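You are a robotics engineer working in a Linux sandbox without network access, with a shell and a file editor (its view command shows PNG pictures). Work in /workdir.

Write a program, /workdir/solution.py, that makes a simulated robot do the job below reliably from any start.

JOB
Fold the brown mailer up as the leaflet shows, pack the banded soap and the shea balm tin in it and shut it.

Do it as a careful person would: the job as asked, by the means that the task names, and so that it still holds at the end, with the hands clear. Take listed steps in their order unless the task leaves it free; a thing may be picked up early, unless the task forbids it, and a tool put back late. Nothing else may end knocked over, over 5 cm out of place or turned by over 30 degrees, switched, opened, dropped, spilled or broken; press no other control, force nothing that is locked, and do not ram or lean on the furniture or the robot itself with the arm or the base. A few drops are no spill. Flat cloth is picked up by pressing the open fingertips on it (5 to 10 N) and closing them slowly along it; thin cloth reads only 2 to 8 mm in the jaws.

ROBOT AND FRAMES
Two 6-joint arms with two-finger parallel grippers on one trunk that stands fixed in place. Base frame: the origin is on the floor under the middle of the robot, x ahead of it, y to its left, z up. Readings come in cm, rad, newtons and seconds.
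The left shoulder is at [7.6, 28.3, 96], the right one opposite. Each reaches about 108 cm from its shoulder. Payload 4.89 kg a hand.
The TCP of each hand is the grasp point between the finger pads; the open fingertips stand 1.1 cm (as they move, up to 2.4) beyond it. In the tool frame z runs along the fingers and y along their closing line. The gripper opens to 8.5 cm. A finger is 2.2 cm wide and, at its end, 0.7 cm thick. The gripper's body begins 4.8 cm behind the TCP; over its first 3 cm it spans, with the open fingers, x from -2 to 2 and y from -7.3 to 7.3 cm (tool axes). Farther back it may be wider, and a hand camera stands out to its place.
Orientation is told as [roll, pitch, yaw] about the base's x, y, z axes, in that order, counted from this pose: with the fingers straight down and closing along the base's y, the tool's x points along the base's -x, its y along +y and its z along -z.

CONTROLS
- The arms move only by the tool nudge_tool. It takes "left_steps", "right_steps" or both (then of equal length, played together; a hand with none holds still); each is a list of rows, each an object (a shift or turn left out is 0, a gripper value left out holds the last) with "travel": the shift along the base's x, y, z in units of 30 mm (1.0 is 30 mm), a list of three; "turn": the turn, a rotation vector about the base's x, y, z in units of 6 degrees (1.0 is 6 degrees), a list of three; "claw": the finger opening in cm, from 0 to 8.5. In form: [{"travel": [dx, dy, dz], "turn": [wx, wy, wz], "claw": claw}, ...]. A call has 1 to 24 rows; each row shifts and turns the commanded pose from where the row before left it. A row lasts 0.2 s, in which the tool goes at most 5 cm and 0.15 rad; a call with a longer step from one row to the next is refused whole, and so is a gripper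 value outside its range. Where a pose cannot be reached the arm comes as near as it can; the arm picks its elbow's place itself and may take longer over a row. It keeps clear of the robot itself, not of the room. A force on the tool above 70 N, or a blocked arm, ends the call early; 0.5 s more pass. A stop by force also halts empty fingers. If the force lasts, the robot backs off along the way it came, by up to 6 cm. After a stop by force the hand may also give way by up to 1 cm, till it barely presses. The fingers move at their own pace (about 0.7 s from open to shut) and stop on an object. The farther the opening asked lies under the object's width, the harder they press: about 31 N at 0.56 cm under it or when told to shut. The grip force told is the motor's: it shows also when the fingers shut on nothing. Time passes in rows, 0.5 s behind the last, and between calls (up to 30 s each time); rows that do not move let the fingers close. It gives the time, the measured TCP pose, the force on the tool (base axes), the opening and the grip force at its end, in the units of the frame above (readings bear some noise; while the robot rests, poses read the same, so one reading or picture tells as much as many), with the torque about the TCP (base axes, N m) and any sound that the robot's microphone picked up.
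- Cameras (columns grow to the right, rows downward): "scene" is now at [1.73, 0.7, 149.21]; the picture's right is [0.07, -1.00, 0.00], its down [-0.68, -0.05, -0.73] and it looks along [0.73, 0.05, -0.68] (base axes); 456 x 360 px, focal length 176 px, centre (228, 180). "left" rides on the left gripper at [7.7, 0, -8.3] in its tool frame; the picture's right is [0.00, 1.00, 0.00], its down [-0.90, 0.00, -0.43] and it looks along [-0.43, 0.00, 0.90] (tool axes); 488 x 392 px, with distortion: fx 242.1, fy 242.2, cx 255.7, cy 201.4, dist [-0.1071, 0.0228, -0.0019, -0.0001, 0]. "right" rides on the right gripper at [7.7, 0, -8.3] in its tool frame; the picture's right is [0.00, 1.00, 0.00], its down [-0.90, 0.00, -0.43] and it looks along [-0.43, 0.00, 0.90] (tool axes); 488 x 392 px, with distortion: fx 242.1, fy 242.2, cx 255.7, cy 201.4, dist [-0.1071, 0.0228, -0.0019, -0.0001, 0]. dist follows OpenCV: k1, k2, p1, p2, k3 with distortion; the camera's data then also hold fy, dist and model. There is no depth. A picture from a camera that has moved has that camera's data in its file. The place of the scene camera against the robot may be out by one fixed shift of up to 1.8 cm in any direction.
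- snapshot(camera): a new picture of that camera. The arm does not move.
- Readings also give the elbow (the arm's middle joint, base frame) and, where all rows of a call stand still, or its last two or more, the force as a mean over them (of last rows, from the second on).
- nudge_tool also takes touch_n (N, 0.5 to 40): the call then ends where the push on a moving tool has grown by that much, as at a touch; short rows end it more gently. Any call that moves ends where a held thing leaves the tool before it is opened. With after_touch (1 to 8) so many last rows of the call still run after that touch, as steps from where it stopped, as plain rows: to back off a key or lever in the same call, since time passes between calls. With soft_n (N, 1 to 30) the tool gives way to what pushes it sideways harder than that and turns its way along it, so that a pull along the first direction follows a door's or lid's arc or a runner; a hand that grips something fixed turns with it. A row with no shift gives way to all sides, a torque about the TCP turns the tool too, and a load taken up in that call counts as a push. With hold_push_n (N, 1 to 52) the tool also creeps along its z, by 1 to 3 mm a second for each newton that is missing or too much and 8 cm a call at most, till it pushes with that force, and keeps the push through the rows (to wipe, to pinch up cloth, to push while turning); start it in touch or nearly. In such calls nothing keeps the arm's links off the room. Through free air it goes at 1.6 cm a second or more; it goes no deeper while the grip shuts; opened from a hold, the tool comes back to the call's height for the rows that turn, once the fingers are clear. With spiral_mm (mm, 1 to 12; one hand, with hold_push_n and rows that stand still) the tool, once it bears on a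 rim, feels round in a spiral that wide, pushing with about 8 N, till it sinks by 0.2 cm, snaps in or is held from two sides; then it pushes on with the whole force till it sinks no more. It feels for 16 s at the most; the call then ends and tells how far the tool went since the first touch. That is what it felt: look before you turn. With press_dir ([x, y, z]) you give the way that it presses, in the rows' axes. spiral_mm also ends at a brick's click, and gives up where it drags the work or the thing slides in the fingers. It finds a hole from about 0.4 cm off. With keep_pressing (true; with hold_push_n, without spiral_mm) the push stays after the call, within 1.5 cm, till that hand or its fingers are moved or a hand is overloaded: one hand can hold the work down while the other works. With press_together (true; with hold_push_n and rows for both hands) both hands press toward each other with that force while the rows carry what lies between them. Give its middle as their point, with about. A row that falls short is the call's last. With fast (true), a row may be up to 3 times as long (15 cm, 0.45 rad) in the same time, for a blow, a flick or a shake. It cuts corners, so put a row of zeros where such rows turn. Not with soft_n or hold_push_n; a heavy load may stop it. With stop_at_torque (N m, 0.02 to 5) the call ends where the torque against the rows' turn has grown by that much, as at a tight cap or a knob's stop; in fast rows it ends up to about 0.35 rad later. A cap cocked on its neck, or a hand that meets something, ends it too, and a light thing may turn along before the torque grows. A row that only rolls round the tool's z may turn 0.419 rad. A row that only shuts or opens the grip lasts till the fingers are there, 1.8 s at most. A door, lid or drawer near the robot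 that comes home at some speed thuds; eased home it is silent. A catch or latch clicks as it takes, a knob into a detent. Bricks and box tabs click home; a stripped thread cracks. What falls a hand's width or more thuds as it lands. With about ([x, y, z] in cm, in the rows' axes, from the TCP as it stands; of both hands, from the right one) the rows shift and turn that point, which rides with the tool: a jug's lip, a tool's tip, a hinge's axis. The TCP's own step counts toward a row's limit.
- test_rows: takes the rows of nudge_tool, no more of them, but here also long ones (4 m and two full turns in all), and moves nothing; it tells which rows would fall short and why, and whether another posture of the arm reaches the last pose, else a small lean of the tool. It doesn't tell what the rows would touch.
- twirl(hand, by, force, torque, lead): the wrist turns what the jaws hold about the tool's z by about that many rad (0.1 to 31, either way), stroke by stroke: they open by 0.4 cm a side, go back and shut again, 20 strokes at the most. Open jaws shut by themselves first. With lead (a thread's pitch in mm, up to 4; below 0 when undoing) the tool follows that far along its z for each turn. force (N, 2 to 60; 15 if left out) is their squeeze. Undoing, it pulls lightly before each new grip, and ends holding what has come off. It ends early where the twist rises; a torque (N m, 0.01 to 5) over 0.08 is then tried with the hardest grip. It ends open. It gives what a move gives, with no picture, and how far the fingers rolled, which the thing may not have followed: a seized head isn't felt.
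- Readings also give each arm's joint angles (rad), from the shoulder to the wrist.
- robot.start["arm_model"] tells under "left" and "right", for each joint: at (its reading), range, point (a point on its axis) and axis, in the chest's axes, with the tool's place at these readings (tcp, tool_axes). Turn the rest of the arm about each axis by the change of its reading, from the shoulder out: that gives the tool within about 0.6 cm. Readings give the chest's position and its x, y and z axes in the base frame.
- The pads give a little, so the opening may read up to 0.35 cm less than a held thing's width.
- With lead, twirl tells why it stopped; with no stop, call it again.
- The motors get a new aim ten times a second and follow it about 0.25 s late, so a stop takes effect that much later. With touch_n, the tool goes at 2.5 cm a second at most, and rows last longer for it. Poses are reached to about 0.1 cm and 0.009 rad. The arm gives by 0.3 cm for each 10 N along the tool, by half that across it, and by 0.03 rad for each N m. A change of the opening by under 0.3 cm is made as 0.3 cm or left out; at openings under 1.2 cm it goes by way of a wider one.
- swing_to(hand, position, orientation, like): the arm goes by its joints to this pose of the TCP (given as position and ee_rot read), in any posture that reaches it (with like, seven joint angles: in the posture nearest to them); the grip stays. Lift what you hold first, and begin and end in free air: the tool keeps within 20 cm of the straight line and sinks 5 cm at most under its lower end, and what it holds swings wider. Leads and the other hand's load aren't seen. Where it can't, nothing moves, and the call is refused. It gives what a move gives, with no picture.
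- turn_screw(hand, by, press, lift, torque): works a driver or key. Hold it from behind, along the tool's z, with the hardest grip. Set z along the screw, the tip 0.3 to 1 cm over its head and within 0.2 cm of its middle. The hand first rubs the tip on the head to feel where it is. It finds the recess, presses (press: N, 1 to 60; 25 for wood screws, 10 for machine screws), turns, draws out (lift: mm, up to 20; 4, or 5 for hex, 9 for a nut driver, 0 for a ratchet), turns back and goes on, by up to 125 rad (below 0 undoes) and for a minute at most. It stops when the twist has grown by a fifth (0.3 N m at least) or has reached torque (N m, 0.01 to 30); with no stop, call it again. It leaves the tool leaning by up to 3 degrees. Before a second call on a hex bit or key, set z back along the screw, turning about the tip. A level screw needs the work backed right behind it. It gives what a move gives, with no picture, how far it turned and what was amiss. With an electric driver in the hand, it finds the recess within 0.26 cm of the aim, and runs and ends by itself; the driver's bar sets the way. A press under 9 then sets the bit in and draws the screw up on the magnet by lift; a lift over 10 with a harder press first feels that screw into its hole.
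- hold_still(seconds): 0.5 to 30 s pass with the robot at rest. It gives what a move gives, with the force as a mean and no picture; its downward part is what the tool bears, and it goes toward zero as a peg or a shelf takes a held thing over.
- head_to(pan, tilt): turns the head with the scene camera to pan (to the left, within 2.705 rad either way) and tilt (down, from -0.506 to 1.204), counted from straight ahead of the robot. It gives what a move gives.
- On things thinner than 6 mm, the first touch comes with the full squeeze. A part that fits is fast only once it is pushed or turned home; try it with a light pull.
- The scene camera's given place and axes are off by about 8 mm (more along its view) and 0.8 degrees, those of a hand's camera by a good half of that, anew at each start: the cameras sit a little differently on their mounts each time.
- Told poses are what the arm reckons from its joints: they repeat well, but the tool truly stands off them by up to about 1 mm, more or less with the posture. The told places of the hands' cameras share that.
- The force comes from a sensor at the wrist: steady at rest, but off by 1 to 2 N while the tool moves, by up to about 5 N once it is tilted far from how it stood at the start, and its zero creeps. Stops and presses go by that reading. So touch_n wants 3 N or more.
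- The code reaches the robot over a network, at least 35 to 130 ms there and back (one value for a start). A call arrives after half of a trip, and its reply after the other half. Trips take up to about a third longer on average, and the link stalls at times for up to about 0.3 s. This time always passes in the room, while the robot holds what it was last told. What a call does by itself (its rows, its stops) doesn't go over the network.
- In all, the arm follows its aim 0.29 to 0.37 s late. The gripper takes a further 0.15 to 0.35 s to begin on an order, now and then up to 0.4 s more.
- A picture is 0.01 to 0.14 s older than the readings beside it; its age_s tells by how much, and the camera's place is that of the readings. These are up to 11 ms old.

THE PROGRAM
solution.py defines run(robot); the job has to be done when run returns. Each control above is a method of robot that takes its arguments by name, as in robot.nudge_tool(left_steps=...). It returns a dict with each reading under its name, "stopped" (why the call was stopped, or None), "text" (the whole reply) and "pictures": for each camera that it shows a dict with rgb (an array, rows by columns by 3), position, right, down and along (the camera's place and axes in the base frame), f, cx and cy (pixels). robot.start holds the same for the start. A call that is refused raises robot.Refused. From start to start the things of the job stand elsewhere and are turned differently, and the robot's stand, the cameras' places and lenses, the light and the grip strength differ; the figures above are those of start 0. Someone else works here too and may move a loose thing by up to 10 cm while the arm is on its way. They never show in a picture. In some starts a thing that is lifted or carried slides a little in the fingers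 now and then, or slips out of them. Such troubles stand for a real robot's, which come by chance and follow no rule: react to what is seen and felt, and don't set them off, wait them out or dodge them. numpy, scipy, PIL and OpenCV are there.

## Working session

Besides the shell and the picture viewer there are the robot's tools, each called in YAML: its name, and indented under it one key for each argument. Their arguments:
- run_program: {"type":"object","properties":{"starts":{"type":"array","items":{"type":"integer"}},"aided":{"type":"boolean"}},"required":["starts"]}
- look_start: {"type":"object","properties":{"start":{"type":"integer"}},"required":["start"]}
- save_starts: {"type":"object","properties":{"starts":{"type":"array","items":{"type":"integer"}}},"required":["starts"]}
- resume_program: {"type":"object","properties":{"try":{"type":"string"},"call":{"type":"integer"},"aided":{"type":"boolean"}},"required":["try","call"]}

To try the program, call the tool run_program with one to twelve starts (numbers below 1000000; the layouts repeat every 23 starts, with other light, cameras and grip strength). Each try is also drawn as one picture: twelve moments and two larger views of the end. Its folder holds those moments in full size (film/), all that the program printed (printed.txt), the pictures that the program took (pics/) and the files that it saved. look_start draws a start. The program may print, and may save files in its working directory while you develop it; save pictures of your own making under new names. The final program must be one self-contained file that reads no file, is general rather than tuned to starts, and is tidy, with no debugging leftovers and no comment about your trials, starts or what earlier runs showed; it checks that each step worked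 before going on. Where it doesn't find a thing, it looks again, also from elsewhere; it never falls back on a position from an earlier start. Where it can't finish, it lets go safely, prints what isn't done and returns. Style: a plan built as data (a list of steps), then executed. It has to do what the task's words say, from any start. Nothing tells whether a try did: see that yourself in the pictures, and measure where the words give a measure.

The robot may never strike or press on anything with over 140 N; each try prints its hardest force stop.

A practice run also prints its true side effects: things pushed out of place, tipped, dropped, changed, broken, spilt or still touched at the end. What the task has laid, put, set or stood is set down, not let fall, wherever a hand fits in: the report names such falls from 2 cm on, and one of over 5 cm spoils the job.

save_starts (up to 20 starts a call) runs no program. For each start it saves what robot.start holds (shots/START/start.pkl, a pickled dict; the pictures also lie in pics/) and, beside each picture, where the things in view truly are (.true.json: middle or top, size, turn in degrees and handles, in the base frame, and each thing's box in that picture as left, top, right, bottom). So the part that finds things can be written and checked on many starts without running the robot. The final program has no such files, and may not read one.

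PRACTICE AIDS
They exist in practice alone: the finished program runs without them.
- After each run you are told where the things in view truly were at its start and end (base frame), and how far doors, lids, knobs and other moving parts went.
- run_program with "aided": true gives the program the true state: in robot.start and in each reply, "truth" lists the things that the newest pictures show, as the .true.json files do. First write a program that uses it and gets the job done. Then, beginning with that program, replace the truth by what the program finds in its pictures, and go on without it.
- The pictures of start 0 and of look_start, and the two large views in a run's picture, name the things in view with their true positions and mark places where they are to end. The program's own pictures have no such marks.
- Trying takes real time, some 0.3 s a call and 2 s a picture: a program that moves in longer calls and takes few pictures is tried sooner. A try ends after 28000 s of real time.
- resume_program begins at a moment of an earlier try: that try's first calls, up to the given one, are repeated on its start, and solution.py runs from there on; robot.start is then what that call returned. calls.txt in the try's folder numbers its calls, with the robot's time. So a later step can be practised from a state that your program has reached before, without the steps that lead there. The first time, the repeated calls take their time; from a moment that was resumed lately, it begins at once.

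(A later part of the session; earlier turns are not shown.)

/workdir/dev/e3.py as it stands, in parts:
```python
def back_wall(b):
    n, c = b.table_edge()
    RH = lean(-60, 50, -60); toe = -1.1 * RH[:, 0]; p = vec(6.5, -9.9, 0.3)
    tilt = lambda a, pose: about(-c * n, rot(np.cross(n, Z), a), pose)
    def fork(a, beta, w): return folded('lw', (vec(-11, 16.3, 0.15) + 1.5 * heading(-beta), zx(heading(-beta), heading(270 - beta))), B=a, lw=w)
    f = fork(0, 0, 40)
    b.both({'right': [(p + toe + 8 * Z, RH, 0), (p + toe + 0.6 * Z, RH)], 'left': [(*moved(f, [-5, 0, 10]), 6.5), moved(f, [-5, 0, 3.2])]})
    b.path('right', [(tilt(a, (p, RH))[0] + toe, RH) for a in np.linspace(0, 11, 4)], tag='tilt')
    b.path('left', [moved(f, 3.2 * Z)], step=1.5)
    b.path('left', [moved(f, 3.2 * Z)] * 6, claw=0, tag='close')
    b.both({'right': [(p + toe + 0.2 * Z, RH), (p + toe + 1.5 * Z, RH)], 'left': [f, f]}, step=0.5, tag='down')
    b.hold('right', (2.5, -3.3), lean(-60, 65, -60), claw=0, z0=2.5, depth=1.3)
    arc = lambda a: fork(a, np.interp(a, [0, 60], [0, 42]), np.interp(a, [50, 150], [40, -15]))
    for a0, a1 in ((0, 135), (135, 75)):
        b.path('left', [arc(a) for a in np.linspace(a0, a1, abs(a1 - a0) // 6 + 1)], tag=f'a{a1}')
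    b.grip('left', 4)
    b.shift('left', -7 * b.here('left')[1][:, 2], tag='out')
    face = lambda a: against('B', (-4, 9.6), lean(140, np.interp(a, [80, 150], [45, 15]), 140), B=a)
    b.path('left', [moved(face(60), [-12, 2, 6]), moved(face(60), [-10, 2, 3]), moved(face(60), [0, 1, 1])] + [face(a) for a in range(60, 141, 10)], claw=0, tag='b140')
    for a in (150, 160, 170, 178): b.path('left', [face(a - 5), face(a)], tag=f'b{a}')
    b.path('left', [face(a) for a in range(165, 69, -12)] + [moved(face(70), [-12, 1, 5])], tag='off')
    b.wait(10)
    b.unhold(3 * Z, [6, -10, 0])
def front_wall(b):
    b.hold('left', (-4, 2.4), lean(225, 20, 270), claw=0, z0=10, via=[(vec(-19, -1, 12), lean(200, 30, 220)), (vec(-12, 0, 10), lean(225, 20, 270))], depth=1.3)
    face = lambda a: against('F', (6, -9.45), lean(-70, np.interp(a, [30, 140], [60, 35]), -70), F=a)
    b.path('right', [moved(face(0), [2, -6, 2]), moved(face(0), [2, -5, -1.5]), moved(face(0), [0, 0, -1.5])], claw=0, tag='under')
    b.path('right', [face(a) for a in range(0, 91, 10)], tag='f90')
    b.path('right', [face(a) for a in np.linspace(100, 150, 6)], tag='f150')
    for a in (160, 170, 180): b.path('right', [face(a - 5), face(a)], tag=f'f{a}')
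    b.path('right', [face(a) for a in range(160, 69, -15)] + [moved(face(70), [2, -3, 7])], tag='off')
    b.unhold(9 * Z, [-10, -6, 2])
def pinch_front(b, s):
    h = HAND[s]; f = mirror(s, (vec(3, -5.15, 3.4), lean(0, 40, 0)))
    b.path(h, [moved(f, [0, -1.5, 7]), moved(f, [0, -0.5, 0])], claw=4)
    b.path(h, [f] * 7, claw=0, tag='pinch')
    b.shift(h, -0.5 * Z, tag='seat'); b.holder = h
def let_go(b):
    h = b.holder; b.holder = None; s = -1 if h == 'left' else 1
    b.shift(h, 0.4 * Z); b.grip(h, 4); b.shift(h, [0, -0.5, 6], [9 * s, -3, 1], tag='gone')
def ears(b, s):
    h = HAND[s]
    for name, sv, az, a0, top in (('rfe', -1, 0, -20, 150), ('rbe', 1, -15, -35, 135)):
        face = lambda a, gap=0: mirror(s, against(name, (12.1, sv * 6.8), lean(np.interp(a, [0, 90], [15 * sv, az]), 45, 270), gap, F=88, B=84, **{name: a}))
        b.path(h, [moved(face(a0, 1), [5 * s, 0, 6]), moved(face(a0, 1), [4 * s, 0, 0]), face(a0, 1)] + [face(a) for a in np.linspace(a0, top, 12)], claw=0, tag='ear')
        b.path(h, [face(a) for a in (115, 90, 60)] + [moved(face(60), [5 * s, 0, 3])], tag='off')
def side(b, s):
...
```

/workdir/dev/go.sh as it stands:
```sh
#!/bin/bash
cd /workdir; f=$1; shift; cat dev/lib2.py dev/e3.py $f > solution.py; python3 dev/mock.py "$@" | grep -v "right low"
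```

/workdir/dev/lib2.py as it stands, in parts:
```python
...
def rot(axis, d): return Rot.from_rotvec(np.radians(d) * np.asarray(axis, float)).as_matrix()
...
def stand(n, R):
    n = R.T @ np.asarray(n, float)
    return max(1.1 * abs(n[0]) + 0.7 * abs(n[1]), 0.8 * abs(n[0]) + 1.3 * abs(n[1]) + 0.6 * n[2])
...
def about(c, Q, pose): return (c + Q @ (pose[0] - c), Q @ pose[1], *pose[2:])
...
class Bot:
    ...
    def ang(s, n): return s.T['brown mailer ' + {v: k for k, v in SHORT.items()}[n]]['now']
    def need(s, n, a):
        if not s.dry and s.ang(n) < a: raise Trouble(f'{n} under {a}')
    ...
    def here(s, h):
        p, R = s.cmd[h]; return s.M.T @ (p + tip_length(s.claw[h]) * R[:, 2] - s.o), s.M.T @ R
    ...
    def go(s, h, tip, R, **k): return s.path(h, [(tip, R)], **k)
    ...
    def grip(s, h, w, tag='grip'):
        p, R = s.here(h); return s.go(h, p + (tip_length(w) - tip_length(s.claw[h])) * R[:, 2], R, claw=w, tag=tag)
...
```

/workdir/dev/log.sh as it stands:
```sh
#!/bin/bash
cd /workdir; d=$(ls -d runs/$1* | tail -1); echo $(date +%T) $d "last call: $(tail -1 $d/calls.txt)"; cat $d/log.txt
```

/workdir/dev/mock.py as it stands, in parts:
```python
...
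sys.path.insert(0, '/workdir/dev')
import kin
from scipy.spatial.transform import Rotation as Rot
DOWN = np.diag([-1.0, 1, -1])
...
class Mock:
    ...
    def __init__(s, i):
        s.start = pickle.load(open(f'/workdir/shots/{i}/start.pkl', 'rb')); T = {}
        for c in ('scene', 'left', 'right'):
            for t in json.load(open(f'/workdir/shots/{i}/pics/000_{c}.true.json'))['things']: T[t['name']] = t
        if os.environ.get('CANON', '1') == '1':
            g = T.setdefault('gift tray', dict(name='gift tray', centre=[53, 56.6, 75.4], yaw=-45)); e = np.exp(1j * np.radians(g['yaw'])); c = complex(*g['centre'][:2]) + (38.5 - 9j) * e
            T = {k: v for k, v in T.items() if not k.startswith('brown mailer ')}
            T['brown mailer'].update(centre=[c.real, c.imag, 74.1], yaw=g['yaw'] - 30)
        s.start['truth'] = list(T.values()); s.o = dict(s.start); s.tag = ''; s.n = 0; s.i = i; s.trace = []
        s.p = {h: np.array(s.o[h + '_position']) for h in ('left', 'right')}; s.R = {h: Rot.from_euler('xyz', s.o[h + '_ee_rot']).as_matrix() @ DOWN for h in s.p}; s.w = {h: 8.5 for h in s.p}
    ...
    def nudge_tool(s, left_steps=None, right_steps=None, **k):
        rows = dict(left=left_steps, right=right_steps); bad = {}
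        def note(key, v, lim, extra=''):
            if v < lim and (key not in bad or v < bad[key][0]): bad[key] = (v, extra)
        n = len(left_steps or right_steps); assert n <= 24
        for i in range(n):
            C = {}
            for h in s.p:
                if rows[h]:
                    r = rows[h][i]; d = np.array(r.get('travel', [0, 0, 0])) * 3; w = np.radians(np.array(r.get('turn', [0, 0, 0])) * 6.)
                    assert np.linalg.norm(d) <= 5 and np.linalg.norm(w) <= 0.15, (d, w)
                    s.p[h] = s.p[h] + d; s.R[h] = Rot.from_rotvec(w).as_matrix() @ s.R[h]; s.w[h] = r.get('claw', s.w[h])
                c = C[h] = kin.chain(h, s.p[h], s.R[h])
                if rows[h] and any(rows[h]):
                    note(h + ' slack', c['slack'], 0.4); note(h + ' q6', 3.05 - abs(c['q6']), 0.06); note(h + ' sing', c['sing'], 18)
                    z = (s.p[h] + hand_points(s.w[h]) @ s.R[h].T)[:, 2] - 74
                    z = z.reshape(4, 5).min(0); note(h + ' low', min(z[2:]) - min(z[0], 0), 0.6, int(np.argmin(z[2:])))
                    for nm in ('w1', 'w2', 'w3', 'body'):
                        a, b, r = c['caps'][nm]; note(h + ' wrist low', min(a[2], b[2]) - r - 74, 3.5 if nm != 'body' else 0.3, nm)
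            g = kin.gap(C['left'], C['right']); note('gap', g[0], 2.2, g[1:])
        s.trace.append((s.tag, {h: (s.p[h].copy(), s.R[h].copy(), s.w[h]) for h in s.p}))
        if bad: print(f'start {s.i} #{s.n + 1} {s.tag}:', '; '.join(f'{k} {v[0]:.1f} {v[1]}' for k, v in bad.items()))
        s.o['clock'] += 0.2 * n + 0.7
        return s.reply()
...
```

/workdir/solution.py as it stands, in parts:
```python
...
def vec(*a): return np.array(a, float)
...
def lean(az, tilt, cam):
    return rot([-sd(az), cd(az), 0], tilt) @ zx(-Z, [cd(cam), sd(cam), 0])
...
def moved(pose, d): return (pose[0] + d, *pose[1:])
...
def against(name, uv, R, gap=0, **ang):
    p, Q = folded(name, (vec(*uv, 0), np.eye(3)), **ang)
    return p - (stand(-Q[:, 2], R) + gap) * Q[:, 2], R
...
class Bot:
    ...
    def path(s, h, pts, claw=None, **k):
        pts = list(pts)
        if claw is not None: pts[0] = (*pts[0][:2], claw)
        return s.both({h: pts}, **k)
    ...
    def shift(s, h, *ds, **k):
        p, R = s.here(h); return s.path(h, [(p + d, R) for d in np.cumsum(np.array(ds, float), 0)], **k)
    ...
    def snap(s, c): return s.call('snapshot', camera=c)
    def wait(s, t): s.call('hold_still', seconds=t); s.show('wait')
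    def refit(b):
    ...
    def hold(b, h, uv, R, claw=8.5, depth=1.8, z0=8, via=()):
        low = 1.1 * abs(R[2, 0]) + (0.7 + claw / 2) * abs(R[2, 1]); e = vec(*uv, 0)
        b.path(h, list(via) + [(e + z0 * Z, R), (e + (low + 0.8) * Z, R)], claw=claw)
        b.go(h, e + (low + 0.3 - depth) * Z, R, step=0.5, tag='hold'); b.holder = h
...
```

```bash
cd /workdir; python3 - <<'E'
s=open('dev/e3.py').read()
s=s.replace("""    for a in (150, 160, 170, 178): b.path('left', [face(a - 5), face(a)], tag=f'b{a}')
""","""    b.path('left', [face(a) for a in range(145, 181, 5)], tag='b180')
    for i in range(3): b.shift('left', [0, 0.1, -0.4], tag='more')
""").replace("    b.wait(10)\n","").replace("((0, 135), (135, 75))","((0, 120), (120, 66))").replace("face(60)","face(50)").replace("range(60, 141, 10)","range(50, 141, 10)")
s=s.replace("b.hold('right', (2.5, -3.3)","b.hold('right', (2.5, -4)")
s=s.replace("b.hold('left', (-4, 2.4), lean(225, 20, 270)","b.hold('left', (0, 2.4), lean(210, 32, 270)").replace("(vec(-12, 0, 10), lean(225, 20, 270))","(vec(-12, 0, 10), lean(210, 32, 270))")
s=s.replace("""np.linspace(100, 150, 6)], tag='f150')
    for a in (160, 170, 180): b.path('right', [face(a - 5), face(a)], tag=f'f{a}')""","""np.linspace(100, 155, 7)], tag='f155')""").replace("range(160, 69, -15)] + [moved(face(70), [2, -3, 7])","range(145, 54, -15)] + [moved(face(55), [2, -3, 7])").replace("against('F', (6, -9.45)","against('F', (5, -9.45)")
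open('dev/e3.py','w').write(s)
E
cat > dev/e4.py <<'E'
def main(b):
    b.snap('scene'); b.refit(); back_wall(b); b.snap('scene'); b.refit(); front_wall(b); b.snap('scene'); b.refit(); pinch_front(b, 1); ears(b, -1); side(b, -1)
E
dev/go.sh dev/e4.py 8; tail -8 runs/025*/solution.py
```

```text
dry 8 done 53 calls 102 s
    b.path(h, [outer(9.0, 4.8, t) for t in (15, 8, 0)], tag='t0')
    b.path(h, [outer(9.0, 3.8, 0, 3.5)] * 3 + [outer(9.0, 2.8, 0, 2.5)] * 3, tag='down')
    b.path(h, [outer(9.0, 1.8, 0, 1.6)] * 3, tag='down')
    b.go(h, vec(8.47 * s, 0, 1.5), b.here(h)[1], claw=0.3, tag='shut')
    b.wait(1); b.snap(H)
    b.grip(h, 3); b.shift(h, 7 * Z, [8 * s, -3, 3], tag='off'); b.snap(h)
def main(b):
    b.refit(); back_wall(b); b.refit(); front_wall(b); b.wait(20)
```

resume_program:
  try: "016_start8"
  call: 6
  aided: true

```text
start 8: the program ran to its end; ended at 131 s after 54 calls; force stops 0; side effects: soap mailer front is still touched; picture: runs/030_start8/film.png
truly, at the start (base frame, cm): brown mailer middle [74.2, 25.9, 74.1], turned -27.0 degrees; banded soap middle [93.9, -1.0, 75.0], turned -136.0 degrees; brown mailer inside top [74.4, 26.2, 74.3], turned -27.0 degrees; shea balm tin middle [102.0, 15.3, 74.9], turned -10.0 degrees; brown mailer left back ear middle [68.2, 37.8, 74.1], turned to 0.0 degrees (shut 90.0, open 0.0); brown mailer left inner wall middle [58.0, 34.0, 74.1], turned to -0.0 degrees (shut 90.0, open 0.0); gift tray middle [53.0, 56.6, 75.4], turned -45.0 degrees; brown mailer left lid wing middle [72.6, 44.6, 74.1], turned to 0.0 degrees (shut 90.0, open 0.0); brown mailer left wall top middle [60.8, 32.6, 74.1], turned to -0.0 degrees (shut 90.0, open 0.0); brown mailer left outer wall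 middle [63.7, 31.2, 74.1], turned to -0.0 degrees (shut 90.0, open 0.0); brown mailer back wall middle [77.8, 33.1, 74.1], turned to -0.0 degrees (shut 90.0, open 0.0); brown mailer left front ear middle [61.1, 23.6, 74.1], turned to -0.0 degrees (shut 90.0, open 0.0); brown mailer lid middle [81.4, 40.1, 74.1], turned to -0.0 degrees (shut 90.0, open 0.0); brown mailer tuck flap middle [84.8, 46.8, 74.1], turned to -0.0 degrees (shut 90.0, open 0.0); brown mailer front wall middle [70.6, 18.7, 74.1], turned to 0.0 degrees (shut 90.0, open 0.0); brown mailer right lid wing middle [90.2, 35.7, 74.1], turned to 0.0 degrees (shut 90.0, open 0.0)
truly, at the end (base frame, cm): brown mailer middle [73.3, 21.6, 74.1], turned -76.0 degrees; brown mailer inside top [73.7, 21.7, 74.3], turned -76.0 degrees; shea balm tin middle [102.0, 15.3, 74.9], turned -10.0 degrees; brown mailer front wall middle [68.3, 20.4, 77.0], turned to 89.5 degrees (shut 90.0, open 0.0); brown mailer right front ear middle [70.7, 9.9, 76.9], turned to -4.2 degrees (shut 90.0, open 0.0); brown mailer left inner wall middle [70.9, 31.5, 80.6], turned to 70.0 degrees (shut 90.0, open 0.0); brown mailer left wall top middle [70.3, 33.9, 78.9], turned to 32.3 degrees (shut 90.0, open 0.0); brown mailer right outer wall middle [76.1, 10.2, 74.2], turned to 0.7 degrees (shut 90.0, open 0.0); brown mailer back wall middle [79.4, 23.1, 76.8], turned to 67.1 degrees (shut 90.0, open 0.0); brown mailer right wall top middle [76.9, 7.1, 74.2], turned to 0.5 degrees (shut 90.0, open 0.0); brown mailer left outer wall middle [70.8, 32.0, 76.4], turned to 49.4 degrees (shut 90.0, open 0.0); brown mailer left front ear middle [68.4, 29.3, 76.9], turned to 85.7 degrees (shut 90.0, open 0.0); brown mailer right back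 ear middle [82.4, 12.9, 76.5], turned to -14.2 degrees (shut 90.0, open 0.0); brown mailer left back ear middle [75.3, 31.7, 77.5], turned to 68.3 degrees (shut 90.0, open 0.0); brown mailer right inner wall middle [77.6, 4.0, 74.3], turned to 0.4 degrees (shut 90.0, open 0.0); brown mailer left lid wing middle [82.2, 33.6, 82.7], turned to 26.9 degrees (shut 90.0, open 0.0)
truly, parts that move: brown mailer left back ear turns from 90 (shut) to 0 (open) degrees: 0 at the start, -38.8 to 125.8 on the way, 68.3 at the end; brown mailer left inner wall turns from 90 (shut) to 0 (open) degrees: -0 at the start, -0 to 123.7 on the way, 70 at the end; brown mailer left lid wing turns from 90 (shut) to 0 (open) degrees: 0 at the start, 0 to 52.6 on the way, 26.9 at the end; brown mailer left wall top turns from 90 (shut) to 0 (open) degrees: -0 at the start, -0 to 65.3 on the way, 32.3 at the end; brown mailer left outer wall turns from 90 (shut) to 0 (open) degrees: -0 at the start, -0 to 90.5 on the way, 49.4 at the end; brown mailer back wall turns from 90 (shut) to 0 (open) degrees: -0 at the start, -2.9 to 149.7 on the way, 67.1 at the end; brown mailer left front ear turns from 90 (shut) to 0 (open) degrees: -0 at the start, -15.5 to 150.5 on the way, 85.7 at the end; brown mailer lid turns from 90 (shut) to 0 (open) degrees: -0 at the start, -76.7 to 10.3 on the way, -39.7 at the end
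```

```bash
cd /workdir; dev/log.sh
```

```text
09:57:55 runs/030_start8 last call: 60 130.9 s snapshot
#3 29s tilt: r(6.20 -9.37 0.78) F(-1.4 -1.5 4.5) MOVED(0.1 -0.2 2.2 y1 t11) F=-2 
#5 32s close: l(-9.06 16.25 4.54) F(-0.3 0.2 1.5) w0.28 MOVED(-0.0 -0.2 1.9 y1 t8) F=-5 B=-3 L=-2 ro=2 lw=34 
#6 35s down: r(6.11 -9.32 2.46) F(-3.0 1.3 -0.3) l(-9.06 16.29 1.28) F(-1.0 1.1 1.5) w0.28 MOVED(0.1 -0.2 0.2 y1 t1) F=-1 B=-0 L=1 ro=1 lw=39 
#8 37s hold: r(2.48 -4.03 1.23) F(-1.8 -1.2 25.2) MOVED(0.1 -0.1 0.2 y1 t0) F=0 B=1 L=-0 
#9 42s a120: l(-9.39 -0.28 10.01) F(10.8 -6.0 26.5) w0.28 H24 MOVED(-0.0 -0.2 0.1 y3 t0) F=1 B=111 L=10 lw=0 
#10 45s a66: l(-9.60 8.32 10.44) F(-1.4 4.9 11.2) w0.32 H25 MOVED(-0.0 -0.2 0.1 y3 t0) B=64 L=2 lw=29 
#11 47s grip: l(-9.72 8.33 10.54) F(-1.1 1.3 1.7) w4.0 H25 MOVED(-0.0 -0.2 0.1 y3 t0) B=61 lw=15 
#12 49s out: l(-14.19 7.76 15.36) F(-1.4 1.2 1.1) w4.0 H25 MOVED(-0.0 -0.2 0.1 y3 t0) B=50 L=1 lw=14 
#14 55s b140: l(-4.53 3.09 4.13) F(-20.7 17.7 9.4) H36 MOVED(0.7 -0.1 1.1 y-2 t6) B=139 L=-66 T=-1 ro=8 rfe=5 lbe=-7 rbe=-10 lw=53 
#15 57s b180: l(-4.65 1.85 2.23) F(-32.4 12.6 27.9) H26 MOVED(1.4 -0.8 0.4 y1 t1) B=148 L=-75 T=-4 ro=3 rfe=1 lbe=-32 rbe=-32 lw=52 
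#16 58s more: l(-4.55 1.97 1.97) F(-30.8 11.4 29.7) H25 MOVED(1.5 -0.8 0.2 y1 t1) lbe=-34 rbe=-34 
#17 59s more: l(-4.55 2.08 1.75) F(-31.1 8.1 34.4) H24 MOVED(1.6 -0.7 0.1 y-0 t0) B=149 L=-76 ro=1 lbe=-36 rbe=-36 lw=49 
#18 60s more: l(-4.53 2.08 1.71) F(-32.4 2.8 42.7) H22 MOVED(1.6 -0.7 0.1 y-0 t0) lbe=-39 rbe=-39 
#19 63s off: l(-16.08 9.16 8.71) F(-0.5 -0.2 1.1) H25 MOVED(1.6 -0.7 0.1 y-0 t0) B=80 L=-40 T=-2 lbe=-16 rbe=-16 lw=27 
#20 64s unhold: r(8.46 -14.00 2.79) F(-2.9 0.5 -0.2) MOVED(1.5 -0.8 0.1 y-0 t0) 
#23 72s hold: l(0.00 2.26 0.61) F(-1.3 -2.5 20.3) 
#24 74s under: r(4.99 -9.43 -2.52) F(-2.8 0.2 -0.1) H21 
#25 77s f90: r(4.99 -6.27 4.47) F(-3.4 -3.0 -2.3) H20 F=87 B=79 
#26 79s f155: r(5.01 -1.67 2.84) F(0.1 -8.2 9.7) H20 MOVED(0.0 0.2 0.1 y1 t0) F=143 ro=0 lfe=-16 rfe=-16 
#27 82s off: r(7.00 -11.74 9.86) F(-2.2 0.8 -0.2) H20 MOVED(0.0 0.2 0.1 y1 t0) F=72 lfe=-4 rfe=-4 
#28 84s unhold: l(-9.99 -3.80 10.68) F(-0.9 1.3 1.7) MOVED(0.0 0.1 0.1 y1 t0) 
#31 89s pinch: r(3.00 -5.08 3.53) F(-0.4 -0.5 0.3) w0.28 MOVED(0.1 0.1 0.2 y-0 t0) F=90 B=76 
#32 90s seat: r(3.01 -5.07 3.52) F(-0.8 -3.4 11.5) w0.28 MOVED(0.1 0.1 0.1 y-0 t0) 
#33 94s ear: l(-6.05 -2.25 1.90) F(-1.1 2.0 1.8) H11 MOVED(0.2 0.1 0.2 y-0 t0) lfe=150 
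#34 96s off: l(-16.73 -3.25 4.93) F(-1.2 0.5 1.6) H11 MOVED(0.2 0.1 0.1 y-0 t0) lfe=76 
#35 101s ear: l(-6.75 1.95 2.15) F(-2.7 1.4 1.8) H11 MOVED(0.1 0.1 0.1 y-0 t0) B=80 lbe=126 
#36 102s off: l(-16.86 3.35 4.99) F(-1.2 1.2 1.2) H11 MOVED(0.1 0.1 0.1 y-0 t0) B=77 lbe=63 
#37 104s tilt: l(-22.55 0.01 2.68) F(-0.5 1.4 2.0) w4.65 r(3.50 -5.08 4.18) F(-1.9 -0.8 1.8) w0.28 MOVED(0.3 0.1 1.4 y0 t6) F=92 ro=4 
#39 107s seat: r(3.07 -5.07 3.49) F(1.2 -3.0 11.1) w0.28 MOVED(0.2 0.1 0.1 y0 t0) F=90 lo=10 li=5 ro=1 
#40 110s up: l(-6.08 0.02 10.66) F(-2.6 0.1 1.8) w4.67 H9 MOVED(0.2 0.2 0.2 y0 t0) B=69 lo=90 li=8 lfe=90 lbe=90 
#41 112s off: l(-21.50 0.02 4.71) F(-1.1 1.4 1.9) w4.65 H9 MOVED(0.2 0.2 0.1 y-0 t0) lo=40 li=1 lfe=84 lbe=63 
#43 116s plough: l(-10.52 0.06 6.58) F(-1.7 1.2 1.3) w4.65 H9 MOVED(0.2 0.2 0.2 y0 t0) lo=88 lt=5 lfe=89 lbe=89 
#44 117s over: l(-7.61 0.09 6.59) F(-4.9 2.5 3.6) w4.76 H10 MOVED(0.3 0.2 0.2 y-0 t0) lo=90 lt=31 li=12 lfe=90 lbe=92 
#45 119s t22: l(-6.87 0.11 5.79) F(-2.5 -0.4 4.0) w4.81 H9 MOVED(0.3 0.2 0.1 y-0 t0) lt=61 li=16 lbe=96 
#46 120s t0: l(-6.63 0.11 4.98) F(-0.6 -0.1 3.6) w4.83 H9 MOVED(0.3 0.2 0.1 y-0 t0) lt=65 li=38 lbe=97 
#47 122s down: l(-7.56 0.22 3.86) F(0.7 -2.2 21.7) w2.88 H8 MOVED(0.3 0.2 0.1 y-0 t0) B=68 lo=89 lt=56 li=100 lfe=89 lbe=89 
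  (left the tool)
#49 124s down: l(-7.90 0.13 2.41) F(8.8 0.3 13.1) w1.89 H10 MOVED(0.2 0.2 0.1 y-0 t0) lt=51 li=114 rbe=-15 
#50 126s shut: l(-8.33 0.13 2.18) F(3.1 -0.7 16.1) w0.97 H10 MOVED(0.2 0.2 0.1 y-0 t0) lo=90 lt=55 li=124 lbe=90 
#51 128s wait: l(-8.33 0.13 2.18) F(3.7 0.0 14.3) w0.97 r(2.99 -4.97 3.48) F(-0.5 0.6 9.8) w0.32 MOVED(0.2 0.2 0.1 y-0 t0) 
#52 129s grip: l(-8.12 0.13 2.40) F(4.9 -2.8 3.9) w3.04 H10 MOVED(0.1 0.3 0.1 y0 t0) B=67 lt=40 li=118 
#53 131s off: l(-16.48 -2.96 11.47) F(0.6 -0.1 -0.5) w2.97 H10 lo=49 lt=32 li=70 lfe=86 lbe=68 
end F=90 B=67 lo=49 lt=32 li=70 lfe=86 rfe=-4 lbe=68 rbe=-14 lw=27  real 172 s
```

```bash
cd /workdir
cat > dev/geo.py <<'E'
import numpy as np, cv2
from scipy.spatial.transform import Rotation as Rot
def tip_length(w): return np.sqrt(5.7 ** 2 - (w / 2 - 0.6) ** 2) - 3.28
def box(u0, u1, v0, v1): return [(u0, v0), (u1, v0), (u1, v1), (u0, v1)]
POLY = dict(base=box(-8.8, 8.8, -5.15, 5.15), F=box(-8.5, 8.5, -10.9, -5.15), B=box(-8.5, 8.5, 5.15, 10.95), L=box(-7.7, 7.7, 10.95, 20.9), T=box(-7.15, 7.15, 20.9, 25.9))
H = dict(base=(None, (0, 0), 0), F=(None, (0, -5.15), 270), B=(None, (0, 5.15), 90), L=('B', (0, 10.95), 90), T=('L', (0, 20.9), 90))
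for c, s, a in (('l', -1, 180), ('r', 1, 0)):
    ear = [(8.5, 5.45), (13.1, 5.45), (13.1, 9.15), (10.6, 10.6), (8.5, 10.6)]
    for k, P in dict(o=box(8.8, 14.6, -4.75, 4.75), t=box(14.6, 15.25, -4.75, 4.75), i=box(15.25, 20.75, -4.7, 4.7), be=ear, fe=[(u, -v) for u, v in ear], w=[(7.7, 11.1), (12.45, 15.4), (12.45, 18.4), (7.7, 20.1)]).items():
        POLY[c + k] = [(u * s, v) for u, v in P]
    H.update({c + 'o': (None, (8.8 * s, 0), a), c + 't': (c + 'o', (14.6 * s, 0), a), c + 'i': (c + 't', (15.25 * s, 0), a), c + 'fe': ('F', (8.5 * s, 0), a), c + 'be': ('B', (8.5 * s, 0), a), c + 'w': ('L', (7.7 * s, 0), a)})
def cloud(P):
    P = np.array(P, np.float32); pts = [a + t * (b - a) for a, b in zip(P, np.roll(P, 1, 0)) for t in np.linspace(0, 1, int(np.linalg.norm(b - a) / 0.4) + 2)]
    pts += [(u, v) for u in np.arange(P[:, 0].min(), P[:, 0].max(), 0.6) for v in np.arange(P[:, 1].min(), P[:, 1].max(), 0.6) if cv2.pointPolygonTest(P, (float(u), float(v)), False) > 0]
    return np.c_[np.array(pts), np.full(len(pts), 0.15)]
CLOUD = {k: cloud(P) for k, P in POLY.items()}
def fold(name, P, ang):
    while name:
        parent, c, az = H[name]; c = np.array([*c, 0.15]); a = np.radians(az)
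        P = c + Rot.from_rotvec(np.radians(ang.get(name, 0)) * np.array([np.sin(a), -np.cos(a), 0])).apply(P - c); name = parent
    return P
def seg2(p, a, b):
    a = np.array(a); d = np.array(b) - a; t = np.clip((p - a) @ d / (d @ d), 0, 1)
    return np.linalg.norm(p - a - t[:, None] * d, axis=1)
def parts(P, w):
    """distances of tool-frame points (origin TCP) to the parts of the hand"""
    t = tip_length(w); x = abs(P[:, 0]); q = np.c_[abs(P[:, 1]), P[:, 2]]; h = w / 2
    slab = lambda d, hx: np.where((d > 0) & (x > hx), np.hypot(d, x - hx), np.maximum(d, x - hx))
    k = np.interp(w, [0, 8.5], [5.7, 6.7]), np.interp(w, [0, 8.5], [-7.0, -8.5])
    out = dict(pad=slab(np.minimum(seg2(q, (h + .35, t - .3), (h + .35, t - 3.5)) - .35, seg2(q, (h + .8, t - .9), (h + .8, t - 4.6)) - .5), 1.1),
               link=slab(np.minimum(seg2(q, (h + .9, t - 4.4), (h + 2.5, t - 5)), seg2(q, (h + 2.5, t - 5), k)) - .6, 1.35),
               knuckle=slab(seg2(q, (h + .9, t - 4.6), (1.3, -8)) - .6, 1.95), palm=slab(seg2(q, (0, -6.3), (2.3, -6.3)) - 1.5, 2))
    out['body'] = seg2(np.c_[np.hypot(P[:, 0], P[:, 1]), P[:, 2]], (0, -11), (0, -28)) - 4.0
    c = abs((P - [7.7 + .5, 0, -9.3]) @ np.array([[.9, 0, .43], [0, 1, 0], [-.43, 0, .9]]).T) - [2.1, 2.1, 1.2]
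    out['cam'] = np.minimum(np.linalg.norm(np.maximum(c, 0), axis=1) + np.minimum(c.max(1), 0), seg2(P, (7, 0, -11), (3, 0, -13)) - 1)
    return out
def touches(tcp, R, w, ang, lim=0.3):
    out = {}
    for n, P in CLOUD.items():
        for k, d in parts((fold(n, P, ang) - tcp) @ R, w).items():
            if d.min() < lim: out[k, n] = d.min()
    return out
E
python3 - <<'E'
s=open('/workdir/dev/mock.py').read()
s=s.replace("import kin\n","import kin, geo\n").replace("s.trace = []","s.trace = []; s.ang = {}; s.bot = None")
s=s.replace("bad = {}\n","bad = {}; hit = {}\n")
s=s.replace("                    z = (s.p[h] + hand_points","""                    if s.bot and s.bot.holder != h:
                        M = s.bot.M
                        for key, v in geo.touches(M.T @ (s.p[h] - s.bot.o), M.T @ s.R[h], s.w[h], s.ang).items():
                            if key[0] != 'pad' or not s.tag: hit.setdefault((h[0], *key), i)
                    z = (s.p[h] + hand_points""")
s=s.replace("        s.o['clock'] +=","        if hit and not s.tag.endswith('!'): print(f'   #{s.n + 1} {s.tag} ({n} rows) touches:', ' '.join(f'{k[0]}.{k[1]}/{k[2]}@{v}' for k, v in hit.items()))\n        s.o['clock'] +=")
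open('/workdir/dev/mock.py','w').write(s)
s=open('/workdir/dev/lib2.py').read()
s=s.replace("    def need(s, n, a):","    def state(s, **ang):\n        if s.dry: s.r.bot = s; s.r.ang.update(ang)\n    def need(s, n, a):")
open('/workdir/dev/lib2.py','w').write(s)
s=open('/workdir/dev/e3.py').read()
s=s.replace("""    b.go(h, vec(8.47 * s, 0, 1.5), b.here(h)[1], claw=0.3, tag='shut')
    b.wait(1)
    b.grip(h, 3); b.shift(h, 7 * Z, [8 * s, -3, 3], tag='off'); b.snap(h)""","""    b.go(h, vec(8.47 * s, 0, 1.5), b.here(h)[1], claw=0.6, tag='shut')""").replace("    b.snap(h)\n","")
open('/workdir/dev/e3.py','w').write(s)
E
tail -3 runs/022*/log.txt
cat > dev/e4.py <<'E'
def square(b):
    let_go(b)
    R = lean(120, 55, 150)
    face = lambda a, gap=0: against('B', (7, 9.8), R, gap, B=a)
    b.path('left', [(vec(-20, 6, 12), lean(160, 30, 160)), (vec(-18, 20, 8), R), moved(face(55), [-3, 10, 1]), face(55, 3)], claw=0)
    b.path('left', [face(a) for a in range(60, 91, 10)], tag='b90')
    for a in (95, 100): b.path('left', [face(a)], tag=f'b{a}')
    b.wait(0.5)
def main(b):
    b.refit(); b.state(F=69, B=60, lfe=80, rfe=80, lbe=70, rbe=70, lw=8); pinch_front(b, -1); b.state(F=90); side(b, 1); b.state(ro=90, rt=90, ri=90); square(b)
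E
dev/go.sh dev/e4.py 8
```

```text
#45 121s grip: l(-3.26 -5.06 3.63) F(-1.3 0.6 1.2) w4.0 MOVED(-0.3 0.3 0.1 y-0 t0) F=69 
#46 122s gone: l(-12.14 -8.68 10.43) F(-0.9 1.2 1.6) w4.0 MOVED(-0.3 0.3 0.1 y-0 t0) 
end MOVED(-0.3 0.3 0.1 y-0 t0) F=69 B=62 lfe=84 rfe=82 lbe=75 rbe=79  real 211 s
   #2 pinch (7 rows) touches: l.link/F@0
   #3 seat (1 rows) touches: l.link/F@0
   #5  (5 rows) touches: r.pad/ri@3
   #16  (1 rows) touches: l.pad/F@0
start 8 #19 : left slack -13.6 ; left low -0.1 2
start 8 #20 b90: left slack -4.4 
   #20 b90 (4 rows) touches: l.link/L@0 l.palm/L@0 l.knuckle/L@1 l.body/L@2 l.body/T@2 l.knuckle/rw@3
start 8 #21 b95: left slack -1.4 
   #21 b95 (1 rows) touches: l.link/L@0 l.knuckle/L@0 l.palm/L@0 l.body/L@0 l.body/T@0
start 8 #22 b100: left slack -0.9 
   #22 b100 (1 rows) touches: l.link/L@0 l.knuckle/L@0 l.palm/L@0 l.body/L@0 l.body/T@0 l.link/rw@0
dry 8 done 23 calls 41 s
```

```bash
cd /workdir; cat > dev/e4.py <<'E'
def square(b):
    let_go(b)
    seat = b.here('right'); c = vec(0, -5.3, 0)
    pitch = lambda a, pose: about(c, rot(X, a), pose)
    b.path('right', [pitch(a, seat) for a in range(5, 36, 5)], tag='pitch!'); b.holder = 'right'
    o, M = b.o, b.M; Q = rot(X, 35); b.o = o + M @ (c - Q @ c); b.M = M @ Q
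    R = Q.T @ lean(135, 40, 135)
    face = lambda a, gap=0, u=6.5: against('B', (u, 9.6), R, gap, B=a)
    b.path('left', [moved(face(55, 2, -20), 2 * Z), face(55, 2, -15), face(55, 1)], claw=0, tag='behind')
    b.path('left', [face(a) for a in range(60, 91, 5)], tag='b90!')
    for a in (95, 100): b.path('left', [face(a)], tag=f'b{a}!')
    b.state(B=90)
    b.path('left', [face(70, 1), face(70, 2, -18)], tag='off')
    b.o, b.M = o, M; b.holder = None
    b.path('right', [pitch(a, seat) for a in range(30, -1, -5)], tag='down!'); b.holder = 'right'
def press(b):
    R = lean(250, 50, 250); p = vec(8.3, -3.3, 6.1 + stand(Z, R) * 0 + 0.85)
    b.path('left', [(vec(-18, -3, 15), lean(200, 40, 200)), (vec(-3, -6, 12), R), (p + 2 * Z, R), (p + 0.3 * Z, R)], tag='over')
    for i in range(4): b.shift('left', -0.35 * Z, tag='press')
    b.shift('left', 3 * Z, [-10, -3, 3], tag='off')
    b.holder = None; b.grip('right', 3); b.shift('right', 7 * Z, tag='off'); b.snap('right')
def main(b):
    b.refit(); b.state(F=69, B=60, lfe=80, rfe=80, lbe=70, rbe=70, lw=8); pinch_front(b, -1); b.state(F=90); side(b, 1); b.state(ro=90, rt=90, ri=90); square(b); press(b)
E
dev/go.sh dev/e4.py 8
```

```text
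   #2 pinch (7 rows) touches: l.link/F@0
   #3 seat (1 rows) touches: l.link/F@0
   #5  (5 rows) touches: r.pad/ri@3
   #16  (1 rows) touches: l.pad/F@0
start 8 #26 over: gap -2.0 ('fing', 'cam')
start 8 #27 press: gap -1.6 ('body', 'cam')
start 8 #28 press: gap -1.6 ('body', 'cam')
start 8 #29 press: gap -1.6 ('body', 'cam')
start 8 #30 press: gap -1.6 ('body', 'cam')
start 8 #31 off: gap -1.9 ('fing', 'cam')
dry 8 done 34 calls 60 s
```

```bash
cd /workdir; python3 - <<'E'
s=open('dev/e4.py').read()
a=s.index("    R = lean(250, 50"); e=s.index("    b.holder = None; b.grip('right', 3)")
s=s[:a]+"    b.holder = None\n    for i in range(4): b.shift('right', -0.35 * Z, tag='press')\n    b.shift('right', 0.6 * Z)\n"+s[e:]
open('dev/e4.py','w').write(s)
E
dev/go.sh dev/e4.py 8 | tail -1
```

```text
dry 8 done 33 calls 54 s
```

resume_program:
  try: "022_start8"
  call: 52
  aided: true

```text
start 8: the program ran to its end; ended at 178 s after 34 calls; force stops 0; side effects: soap mailer right side is still touched; soap mailer right inner is still touched; soap mailer front is still touched; picture: runs/031_start8/film.png
truly, at the start (base frame, cm): brown mailer middle [74.2, 25.9, 74.1], turned -27.0 degrees; banded soap middle [93.9, -1.0, 75.0], turned -136.0 degrees; brown mailer inside top [74.4, 26.2, 74.3], turned -27.0 degrees; shea balm tin middle [102.0, 15.3, 74.9], turned -10.0 degrees; brown mailer left back ear middle [68.2, 37.8, 74.1], turned to 0.0 degrees (shut 90.0, open 0.0); brown mailer left inner wall middle [58.0, 34.0, 74.1], turned to -0.0 degrees (shut 90.0, open 0.0); gift tray middle [53.0, 56.6, 75.4], turned -45.0 degrees; brown mailer left lid wing middle [72.6, 44.6, 74.1], turned to 0.0 degrees (shut 90.0, open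 0.0); brown mailer left wall top middle [60.8, 32.6, 74.1], turned to -0.0 degrees (shut 90.0, open 0.0); brown mailer left outer wall middle [63.7, 31.2, 74.1], turned to -0.0 degrees (shut 90.0, open 0.0); brown mailer back wall middle [77.8, 33.1, 74.1], turned to -0.0 degrees (shut 90.0, open 0.0); brown mailer left front ear middle [61.1, 23.6, 74.1], turned to -0.0 degrees (shut 90.0, open 0.0); brown mailer lid middle [81.4, 40.1, 74.1], turned to -0.0 degrees (shut 90.0, open 0.0); brown mailer tuck flap middle [84.8, 46.8, 74.1], turned to -0.0 degrees (shut 90.0, open 0.0); brown mailer front wall middle [70.6, 18.7, 74.1], turned to 0.0 degrees (shut 90.0, open 0.0); brown mailer right lid wing middle [90.2, 35.7, 74.1], turned to 0.0 degrees (shut 90.0, open 0.0)
truly, at the end (base frame, cm): brown mailer middle [72.2, 21.8, 79.0], turned -74.0 degrees; banded soap middle [93.9, -1.0, 75.0], turned -136.0 degrees; brown mailer inside top [72.6, 21.9, 78.8], turned -74.0 degrees; brown mailer right front ear middle [75.0, 14.0, 84.3], turned to 89.1 degrees (shut 90.0, open 0.0); brown mailer right inner wall middle [77.2, 16.0, 81.6], turned to 106.8 degrees (shut 90.0, open 0.0); brown mailer right wall top middle [79.3, 14.9, 83.0], turned to 43.6 degrees (shut 90.0, open 0.0); brown mailer right outer wall middle [76.9, 14.0, 81.1], turned to 88.9 degrees (shut 90.0, open 0.0); brown mailer right back ear middle [79.9, 15.0, 77.8], turned to 88.8 degrees (shut 90.0, open 0.0); brown mailer front wall middle [71.0, 21.8, 85.4], turned to 75.9 degrees (shut 90.0, open 0.0); brown mailer back wall middle [78.0, 23.2, 75.1], turned to 60.9 degrees (shut 90.0, open 0.0); brown mailer left inner wall middle [67.5, 39.3, 78.3], turned to 0.4 degrees (shut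 90.0, open 0.0); brown mailer right lid wing middle [88.2, 16.0, 76.5], turned to 0.2 degrees (shut 90.0, open 0.0); brown mailer left front ear middle [70.2, 30.5, 83.4], turned to 83.4 degrees (shut 90.0, open 0.0); brown mailer left outer wall middle [69.1, 33.1, 78.5], turned to 1.9 degrees (shut 90.0, open 0.0); brown mailer left back ear middle [75.0, 31.9, 76.8], turned to 74.8 degrees (shut 90.0, open 0.0); brown mailer lid middle [85.5, 25.4, 76.0], turned to -0.4 degrees (shut 90.0, open 0.0)
truly, parts that move: brown mailer left back ear turns from 90 (shut) to 0 (open) degrees: 0 at the start, 0 to 75 on the way, 74.8 at the end; brown mailer left inner wall turns from 90 (shut) to 0 (open) degrees: -0 at the start, -0 to 0.4 on the way, 0.4 at the end; brown mailer left lid wing turns from 90 (shut) to 0 (open) degrees: 0 at the start, 0 to 2.3 on the way, 2.3 at the end; brown mailer left wall top turns from 90 (shut) to 0 (open) degrees: -0 at the start, -0 to 0.6 on the way, 0.6 at the end; brown mailer left outer wall turns from 90 (shut) to 0 (open) degrees: -0 at the start, -0 to 6.1 on the way, 1.9 at the end; brown mailer back wall turns from 90 (shut) to 0 (open) degrees: -0 at the start, -0 to 65.4 on the way, 60.9 at the end; brown mailer left front ear turns from 90 (shut) to 0 (open) degrees: -0 at the start, -0 to 83.6 on the way, 83.4 at the end; brown mailer lid turns from 90 (shut) to 0 (open) degrees: -0 at the start, -0.4 to 6.3 on the way, -0.4 at the end
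```

```bash
cd /workdir; dev/log.sh
```

```text
10:02:48 runs/031_start8 last call: 86 177.8 s snapshot
#2 126s pinch: l(-3.02 -5.10 3.52) F(-0.2 1.9 4.9) w0.28 MOVED(-0.2 0.1 0.1 y-0 t0) F=89 B=61 lfe=84 rfe=82 lbe=75 rbe=79 
#3 127s seat: l(-3.02 -5.07 3.51) F(0.4 -1.2 16.9) w0.28 MOVED(-0.2 0.1 0.1 y-0 t0) 
#4 129s tilt: r(22.57 0.06 2.66) F(-1.0 -0.6 0.0) w4.55 l(-3.49 -5.13 4.13) F(0.1 0.4 3.4) w0.28 MOVED(-0.2 0.0 1.1 y-0 t6) lo=6 
#6 132s seat: l(-3.07 -5.05 3.51) F(-2.7 -0.4 14.5) w0.28 MOVED(-0.2 0.1 0.1 y-0 t0) lo=1 ro=10 rt=5 ri=4 
#7 135s up: r(6.11 0.01 10.65) F(2.5 -1.2 -0.3) w4.6 H15 MOVED(-0.2 0.1 0.1 y-0 t0) ro=90 rt=12 ri=9 rfe=90 rbe=90 
#8 137s off: r(21.51 0.01 4.77) F(-0.4 -1.6 0.2) w4.55 H16 MOVED(-0.2 0.1 0.1 y-0 t0) ro=41 rt=1 ri=1 rfe=85 rbe=79 
#9 141s plough: r(10.41 -0.01 6.59) F(0.1 0.1 -0.7) w4.55 H17 MOVED(-0.2 0.1 0.1 y-0 t0) ro=90 rt=3 rfe=89 rbe=89 
#10 142s over: r(7.61 -0.00 6.63) F(2.2 -0.0 1.1) w4.67 H17 MOVED(-0.2 0.2 0.1 y-0 t0) ro=90 rt=32 ri=12 rbe=91 
#11 144s t22: r(6.84 0.02 5.82) F(1.1 -0.2 2.5) w4.71 H17 MOVED(-0.2 0.2 0.1 y-0 t0) rt=63 ri=15 rbe=94 
#12 145s t0: r(6.59 0.06 5.00) F(1.0 -0.1 3.4) w4.76 H17 MOVED(-0.2 0.2 0.1 y-0 t0) rt=67 ri=37 rbe=96 
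  (left the tool)
#14 149s down: r(7.69 -0.02 2.85) F(-2.8 0.4 0.4) w2.55 H17 MOVED(-0.2 0.2 0.1 y-0 t0) ro=88 rt=56 ri=99 rbe=88 
#15 150s down: r(7.90 -0.03 2.12) F(-8.0 -0.9 5.3) w1.89 H16 MOVED(-0.2 0.2 0.1 y-0 t0) ri=111 
#16 152s shut: r(8.35 -0.03 1.89) F(-2.2 -5.5 8.7) w0.92 H16 MOVED(-0.2 0.2 0.1 y-0 t0) ro=90 rt=57 ri=122 rbe=90 
#18 154s grip: l(-3.10 -5.02 3.63) F(-1.1 1.0 1.8) w4.0 MOVED(-0.2 0.2 0.2 y-0 t0) 
#19 156s gone: l(-12.09 -8.71 10.36) F(-0.5 0.8 1.1) w4.0 MOVED(-0.1 0.2 0.1 y-0 t0) B=62 
#20 158s pitch!: r(8.48 -2.04 4.24) F(-1.4 0.6 1.6) w1.24 MOVED(0.1 -0.9 2.8 y-0 t31) rt=51 lw=2 
#21 162s behind: l(6.49 9.51 2.52) F(-0.7 0.1 0.5) H0 MOVED(0.1 -0.1 -0.2 y-0 t31) T=-1 ri=123 
#22 164s b90!: l(6.28 7.50 5.22) F(-1.2 36.4 6.9) H18 MOVED(-0.0 -0.4 0.6 y2 t38) B=64 L=5 
#23 165s b95!: l(6.26 7.34 5.49) F(-0.2 41.8 9.8) H20 MOVED(-0.1 -0.4 0.7 y2 t39) 
#24 166s b100!: l(6.21 7.23 5.59) F(0.7 47.2 12.1) H21 MOVED(-0.1 -0.5 0.8 y2 t40) L=6 
#25 168s off: l(-18.03 9.56 3.34) F(0.0 0.5 0.0) H3 MOVED(0.1 -0.0 0.1 y-0 t35) L=2 
#26 170s down!: r(8.46 0.07 1.75) F(0.9 -3.4 7.5) w1.29 MOVED(0.1 0.2 0.1 y-0 t0) B=65 
#27 171s press: r(8.46 0.07 1.75) F(1.7 -6.2 13.8) w1.29 MOVED(0.1 0.2 0.1 y-0 t0) 
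#28 172s press: r(8.47 0.08 1.75) F(0.6 -2.4 17.9) w1.29 MOVED(0.1 0.2 0.1 y-0 t0) 
#29 173s press: r(8.47 0.09 1.74) F(1.5 -4.4 25.0) w1.29 MOVED(0.1 0.2 0.1 y-0 t0) 
#30 174s press: r(8.47 0.09 1.72) F(2.4 -6.2 30.0) w1.24 MOVED(0.1 0.2 0.1 y-0 t0) 
#32 177s grip: r(8.46 0.06 1.77) F(-0.0 -0.8 0.7) w2.99 MOVED(0.9 0.2 0.1 y1 t0) F=76 ro=89 rt=41 ri=113 
#33 178s off: r(8.47 -0.03 7.62) F(-0.2 -0.6 -0.7) w2.99 MOVED(1.1 -2.5 5.0 y2 t54) B=61 lo=2 rt=44 ri=107 rbe=89 
end MOVED(1.1 -2.5 5.0 y2 t54) F=76 B=61 lo=2 ro=89 rt=44 ri=107 lfe=83 rfe=89 lbe=75 rbe=89  real 113 s
```

```bash
cd /workdir; python3 - <<'E'
s=open('dev/e3.py').read()
s=s.replace("""    b.go(h, vec(8.47 * s, 0, 1.5), b.here(h)[1], claw=0.6, tag='shut')""","""    b.go(h, vec(8.3 * s, 0, 1.5), b.here(h)[1], claw=1.3, tag='light!')""")
open('dev/e3.py','w').write(s)
E
cat > dev/e4.py <<'E'
def square(b):
    let_go(b)
    R = lean(138, 50, 138)
    face = lambda a, gap=0, u=5: against('B', (u, 9.8), R, gap, B=a)
    b.path('left', [moved(face(75, 2, -20), 4 * Z), face(75, 2, -15), face(75, 1)], claw=0, tag='behind')
    b.path('left', [face(a) for a in range(80, 91, 5)], tag='b90')
    for a in (94,): b.path('left', [face(a)], tag=f'b{a}!')
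    b.state(B=90); b.holder = 'left'
    b.go('right', vec(8.47, 0, 1.5), b.here('right')[1], claw=0.3, tag='shut!'); b.wait(1)
    for i in range(3): b.shift('right', -0.35 * Z, tag='press!')
    b.shift('right', 0.7 * Z); b.holder = None
    b.path('left', [face(75, 1), face(75, 2, -18)], tag='off')
    b.grip('right', 3); b.shift('right', 7 * Z, tag='off'); b.snap('right')
def main(b):
    b.refit(); b.state(F=82, B=80, lfe=-19, rfe=-19, lbe=-34, rbe=-34, lw=8); pinch_front(b, -1); b.state(F=90); ears(b, 1); side(b, 1); b.state(ro=90, rt=90, ri=90); square(b)
E
dev/go.sh dev/e4.py 8
```

```text
   #2 pinch (7 rows) touches: l.link/F@0 l.knuckle/F@0
   #3 seat (1 rows) touches: l.link/F@0 l.knuckle/F@0
start 8 #7 ear: right slack -5.8 
   #10  (5 rows) touches: r.pad/ri@3
   #21  (1 rows) touches: l.pad/F@0
   #25 b90 (3 rows) touches: l.link/L@0 l.palm/L@1 l.knuckle/L@2
   #32  (1 rows) touches: r.pad/ro@0 r.link/ro@0 r.knuckle/ro@0 r.pad/rt@0 r.link/rt@0 r.knuckle/rt@0 r.pad/ri@0 r.link/ri@0 r.knuckle/ri@0
dry 8 done 36 calls 61 s
```

```bash
cd /workdir; python3 - <<'E'
s=open('dev/e4.py').read()
s=s.replace("b.state(F=90); ears","b.state(F=90); b.shift('left', 0.5 * Z, -4.5 * Y, -0.5 * Z, tag='pull!'); b.o = b.o - 4.5 * b.M[:, 1]; ears")
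open('dev/e4.py','w').write(s)
s=open('dev/e3.py').read()
s=s.replace("[5 * s, 0, 6]), moved(face(a0, 1), [4 * s, 0, 0])","[4 * s, -2, 5]), moved(face(a0, 1), [3.3 * s, 0, 1])")
open('dev/e3.py','w').write(s)
E
dev/go.sh dev/e4.py 8 | grep -v touches
```

```text
start 8 #7 ear: right slack -1.3 
dry 8 done 36 calls 62 s
```

```bash
cd /workdir; sed -i 's/\[15 \* sv, az\]/[min(15 * sv, 5), az]/' dev/e3.py; dev/go.sh dev/e4.py 8 | grep -v "ro@0"
```

```text
   #2 pinch (7 rows) touches: l.link/F@0 l.knuckle/F@0
   #3 seat (1 rows) touches: l.link/F@0 l.knuckle/F@0
   #10  (5 rows) touches: r.pad/ri@3
   #21  (1 rows) touches: l.pad/F@0
   #25 b90 (3 rows) touches: l.link/L@0 l.palm/L@1 l.knuckle/L@2
dry 8 done 36 calls 62 s
```

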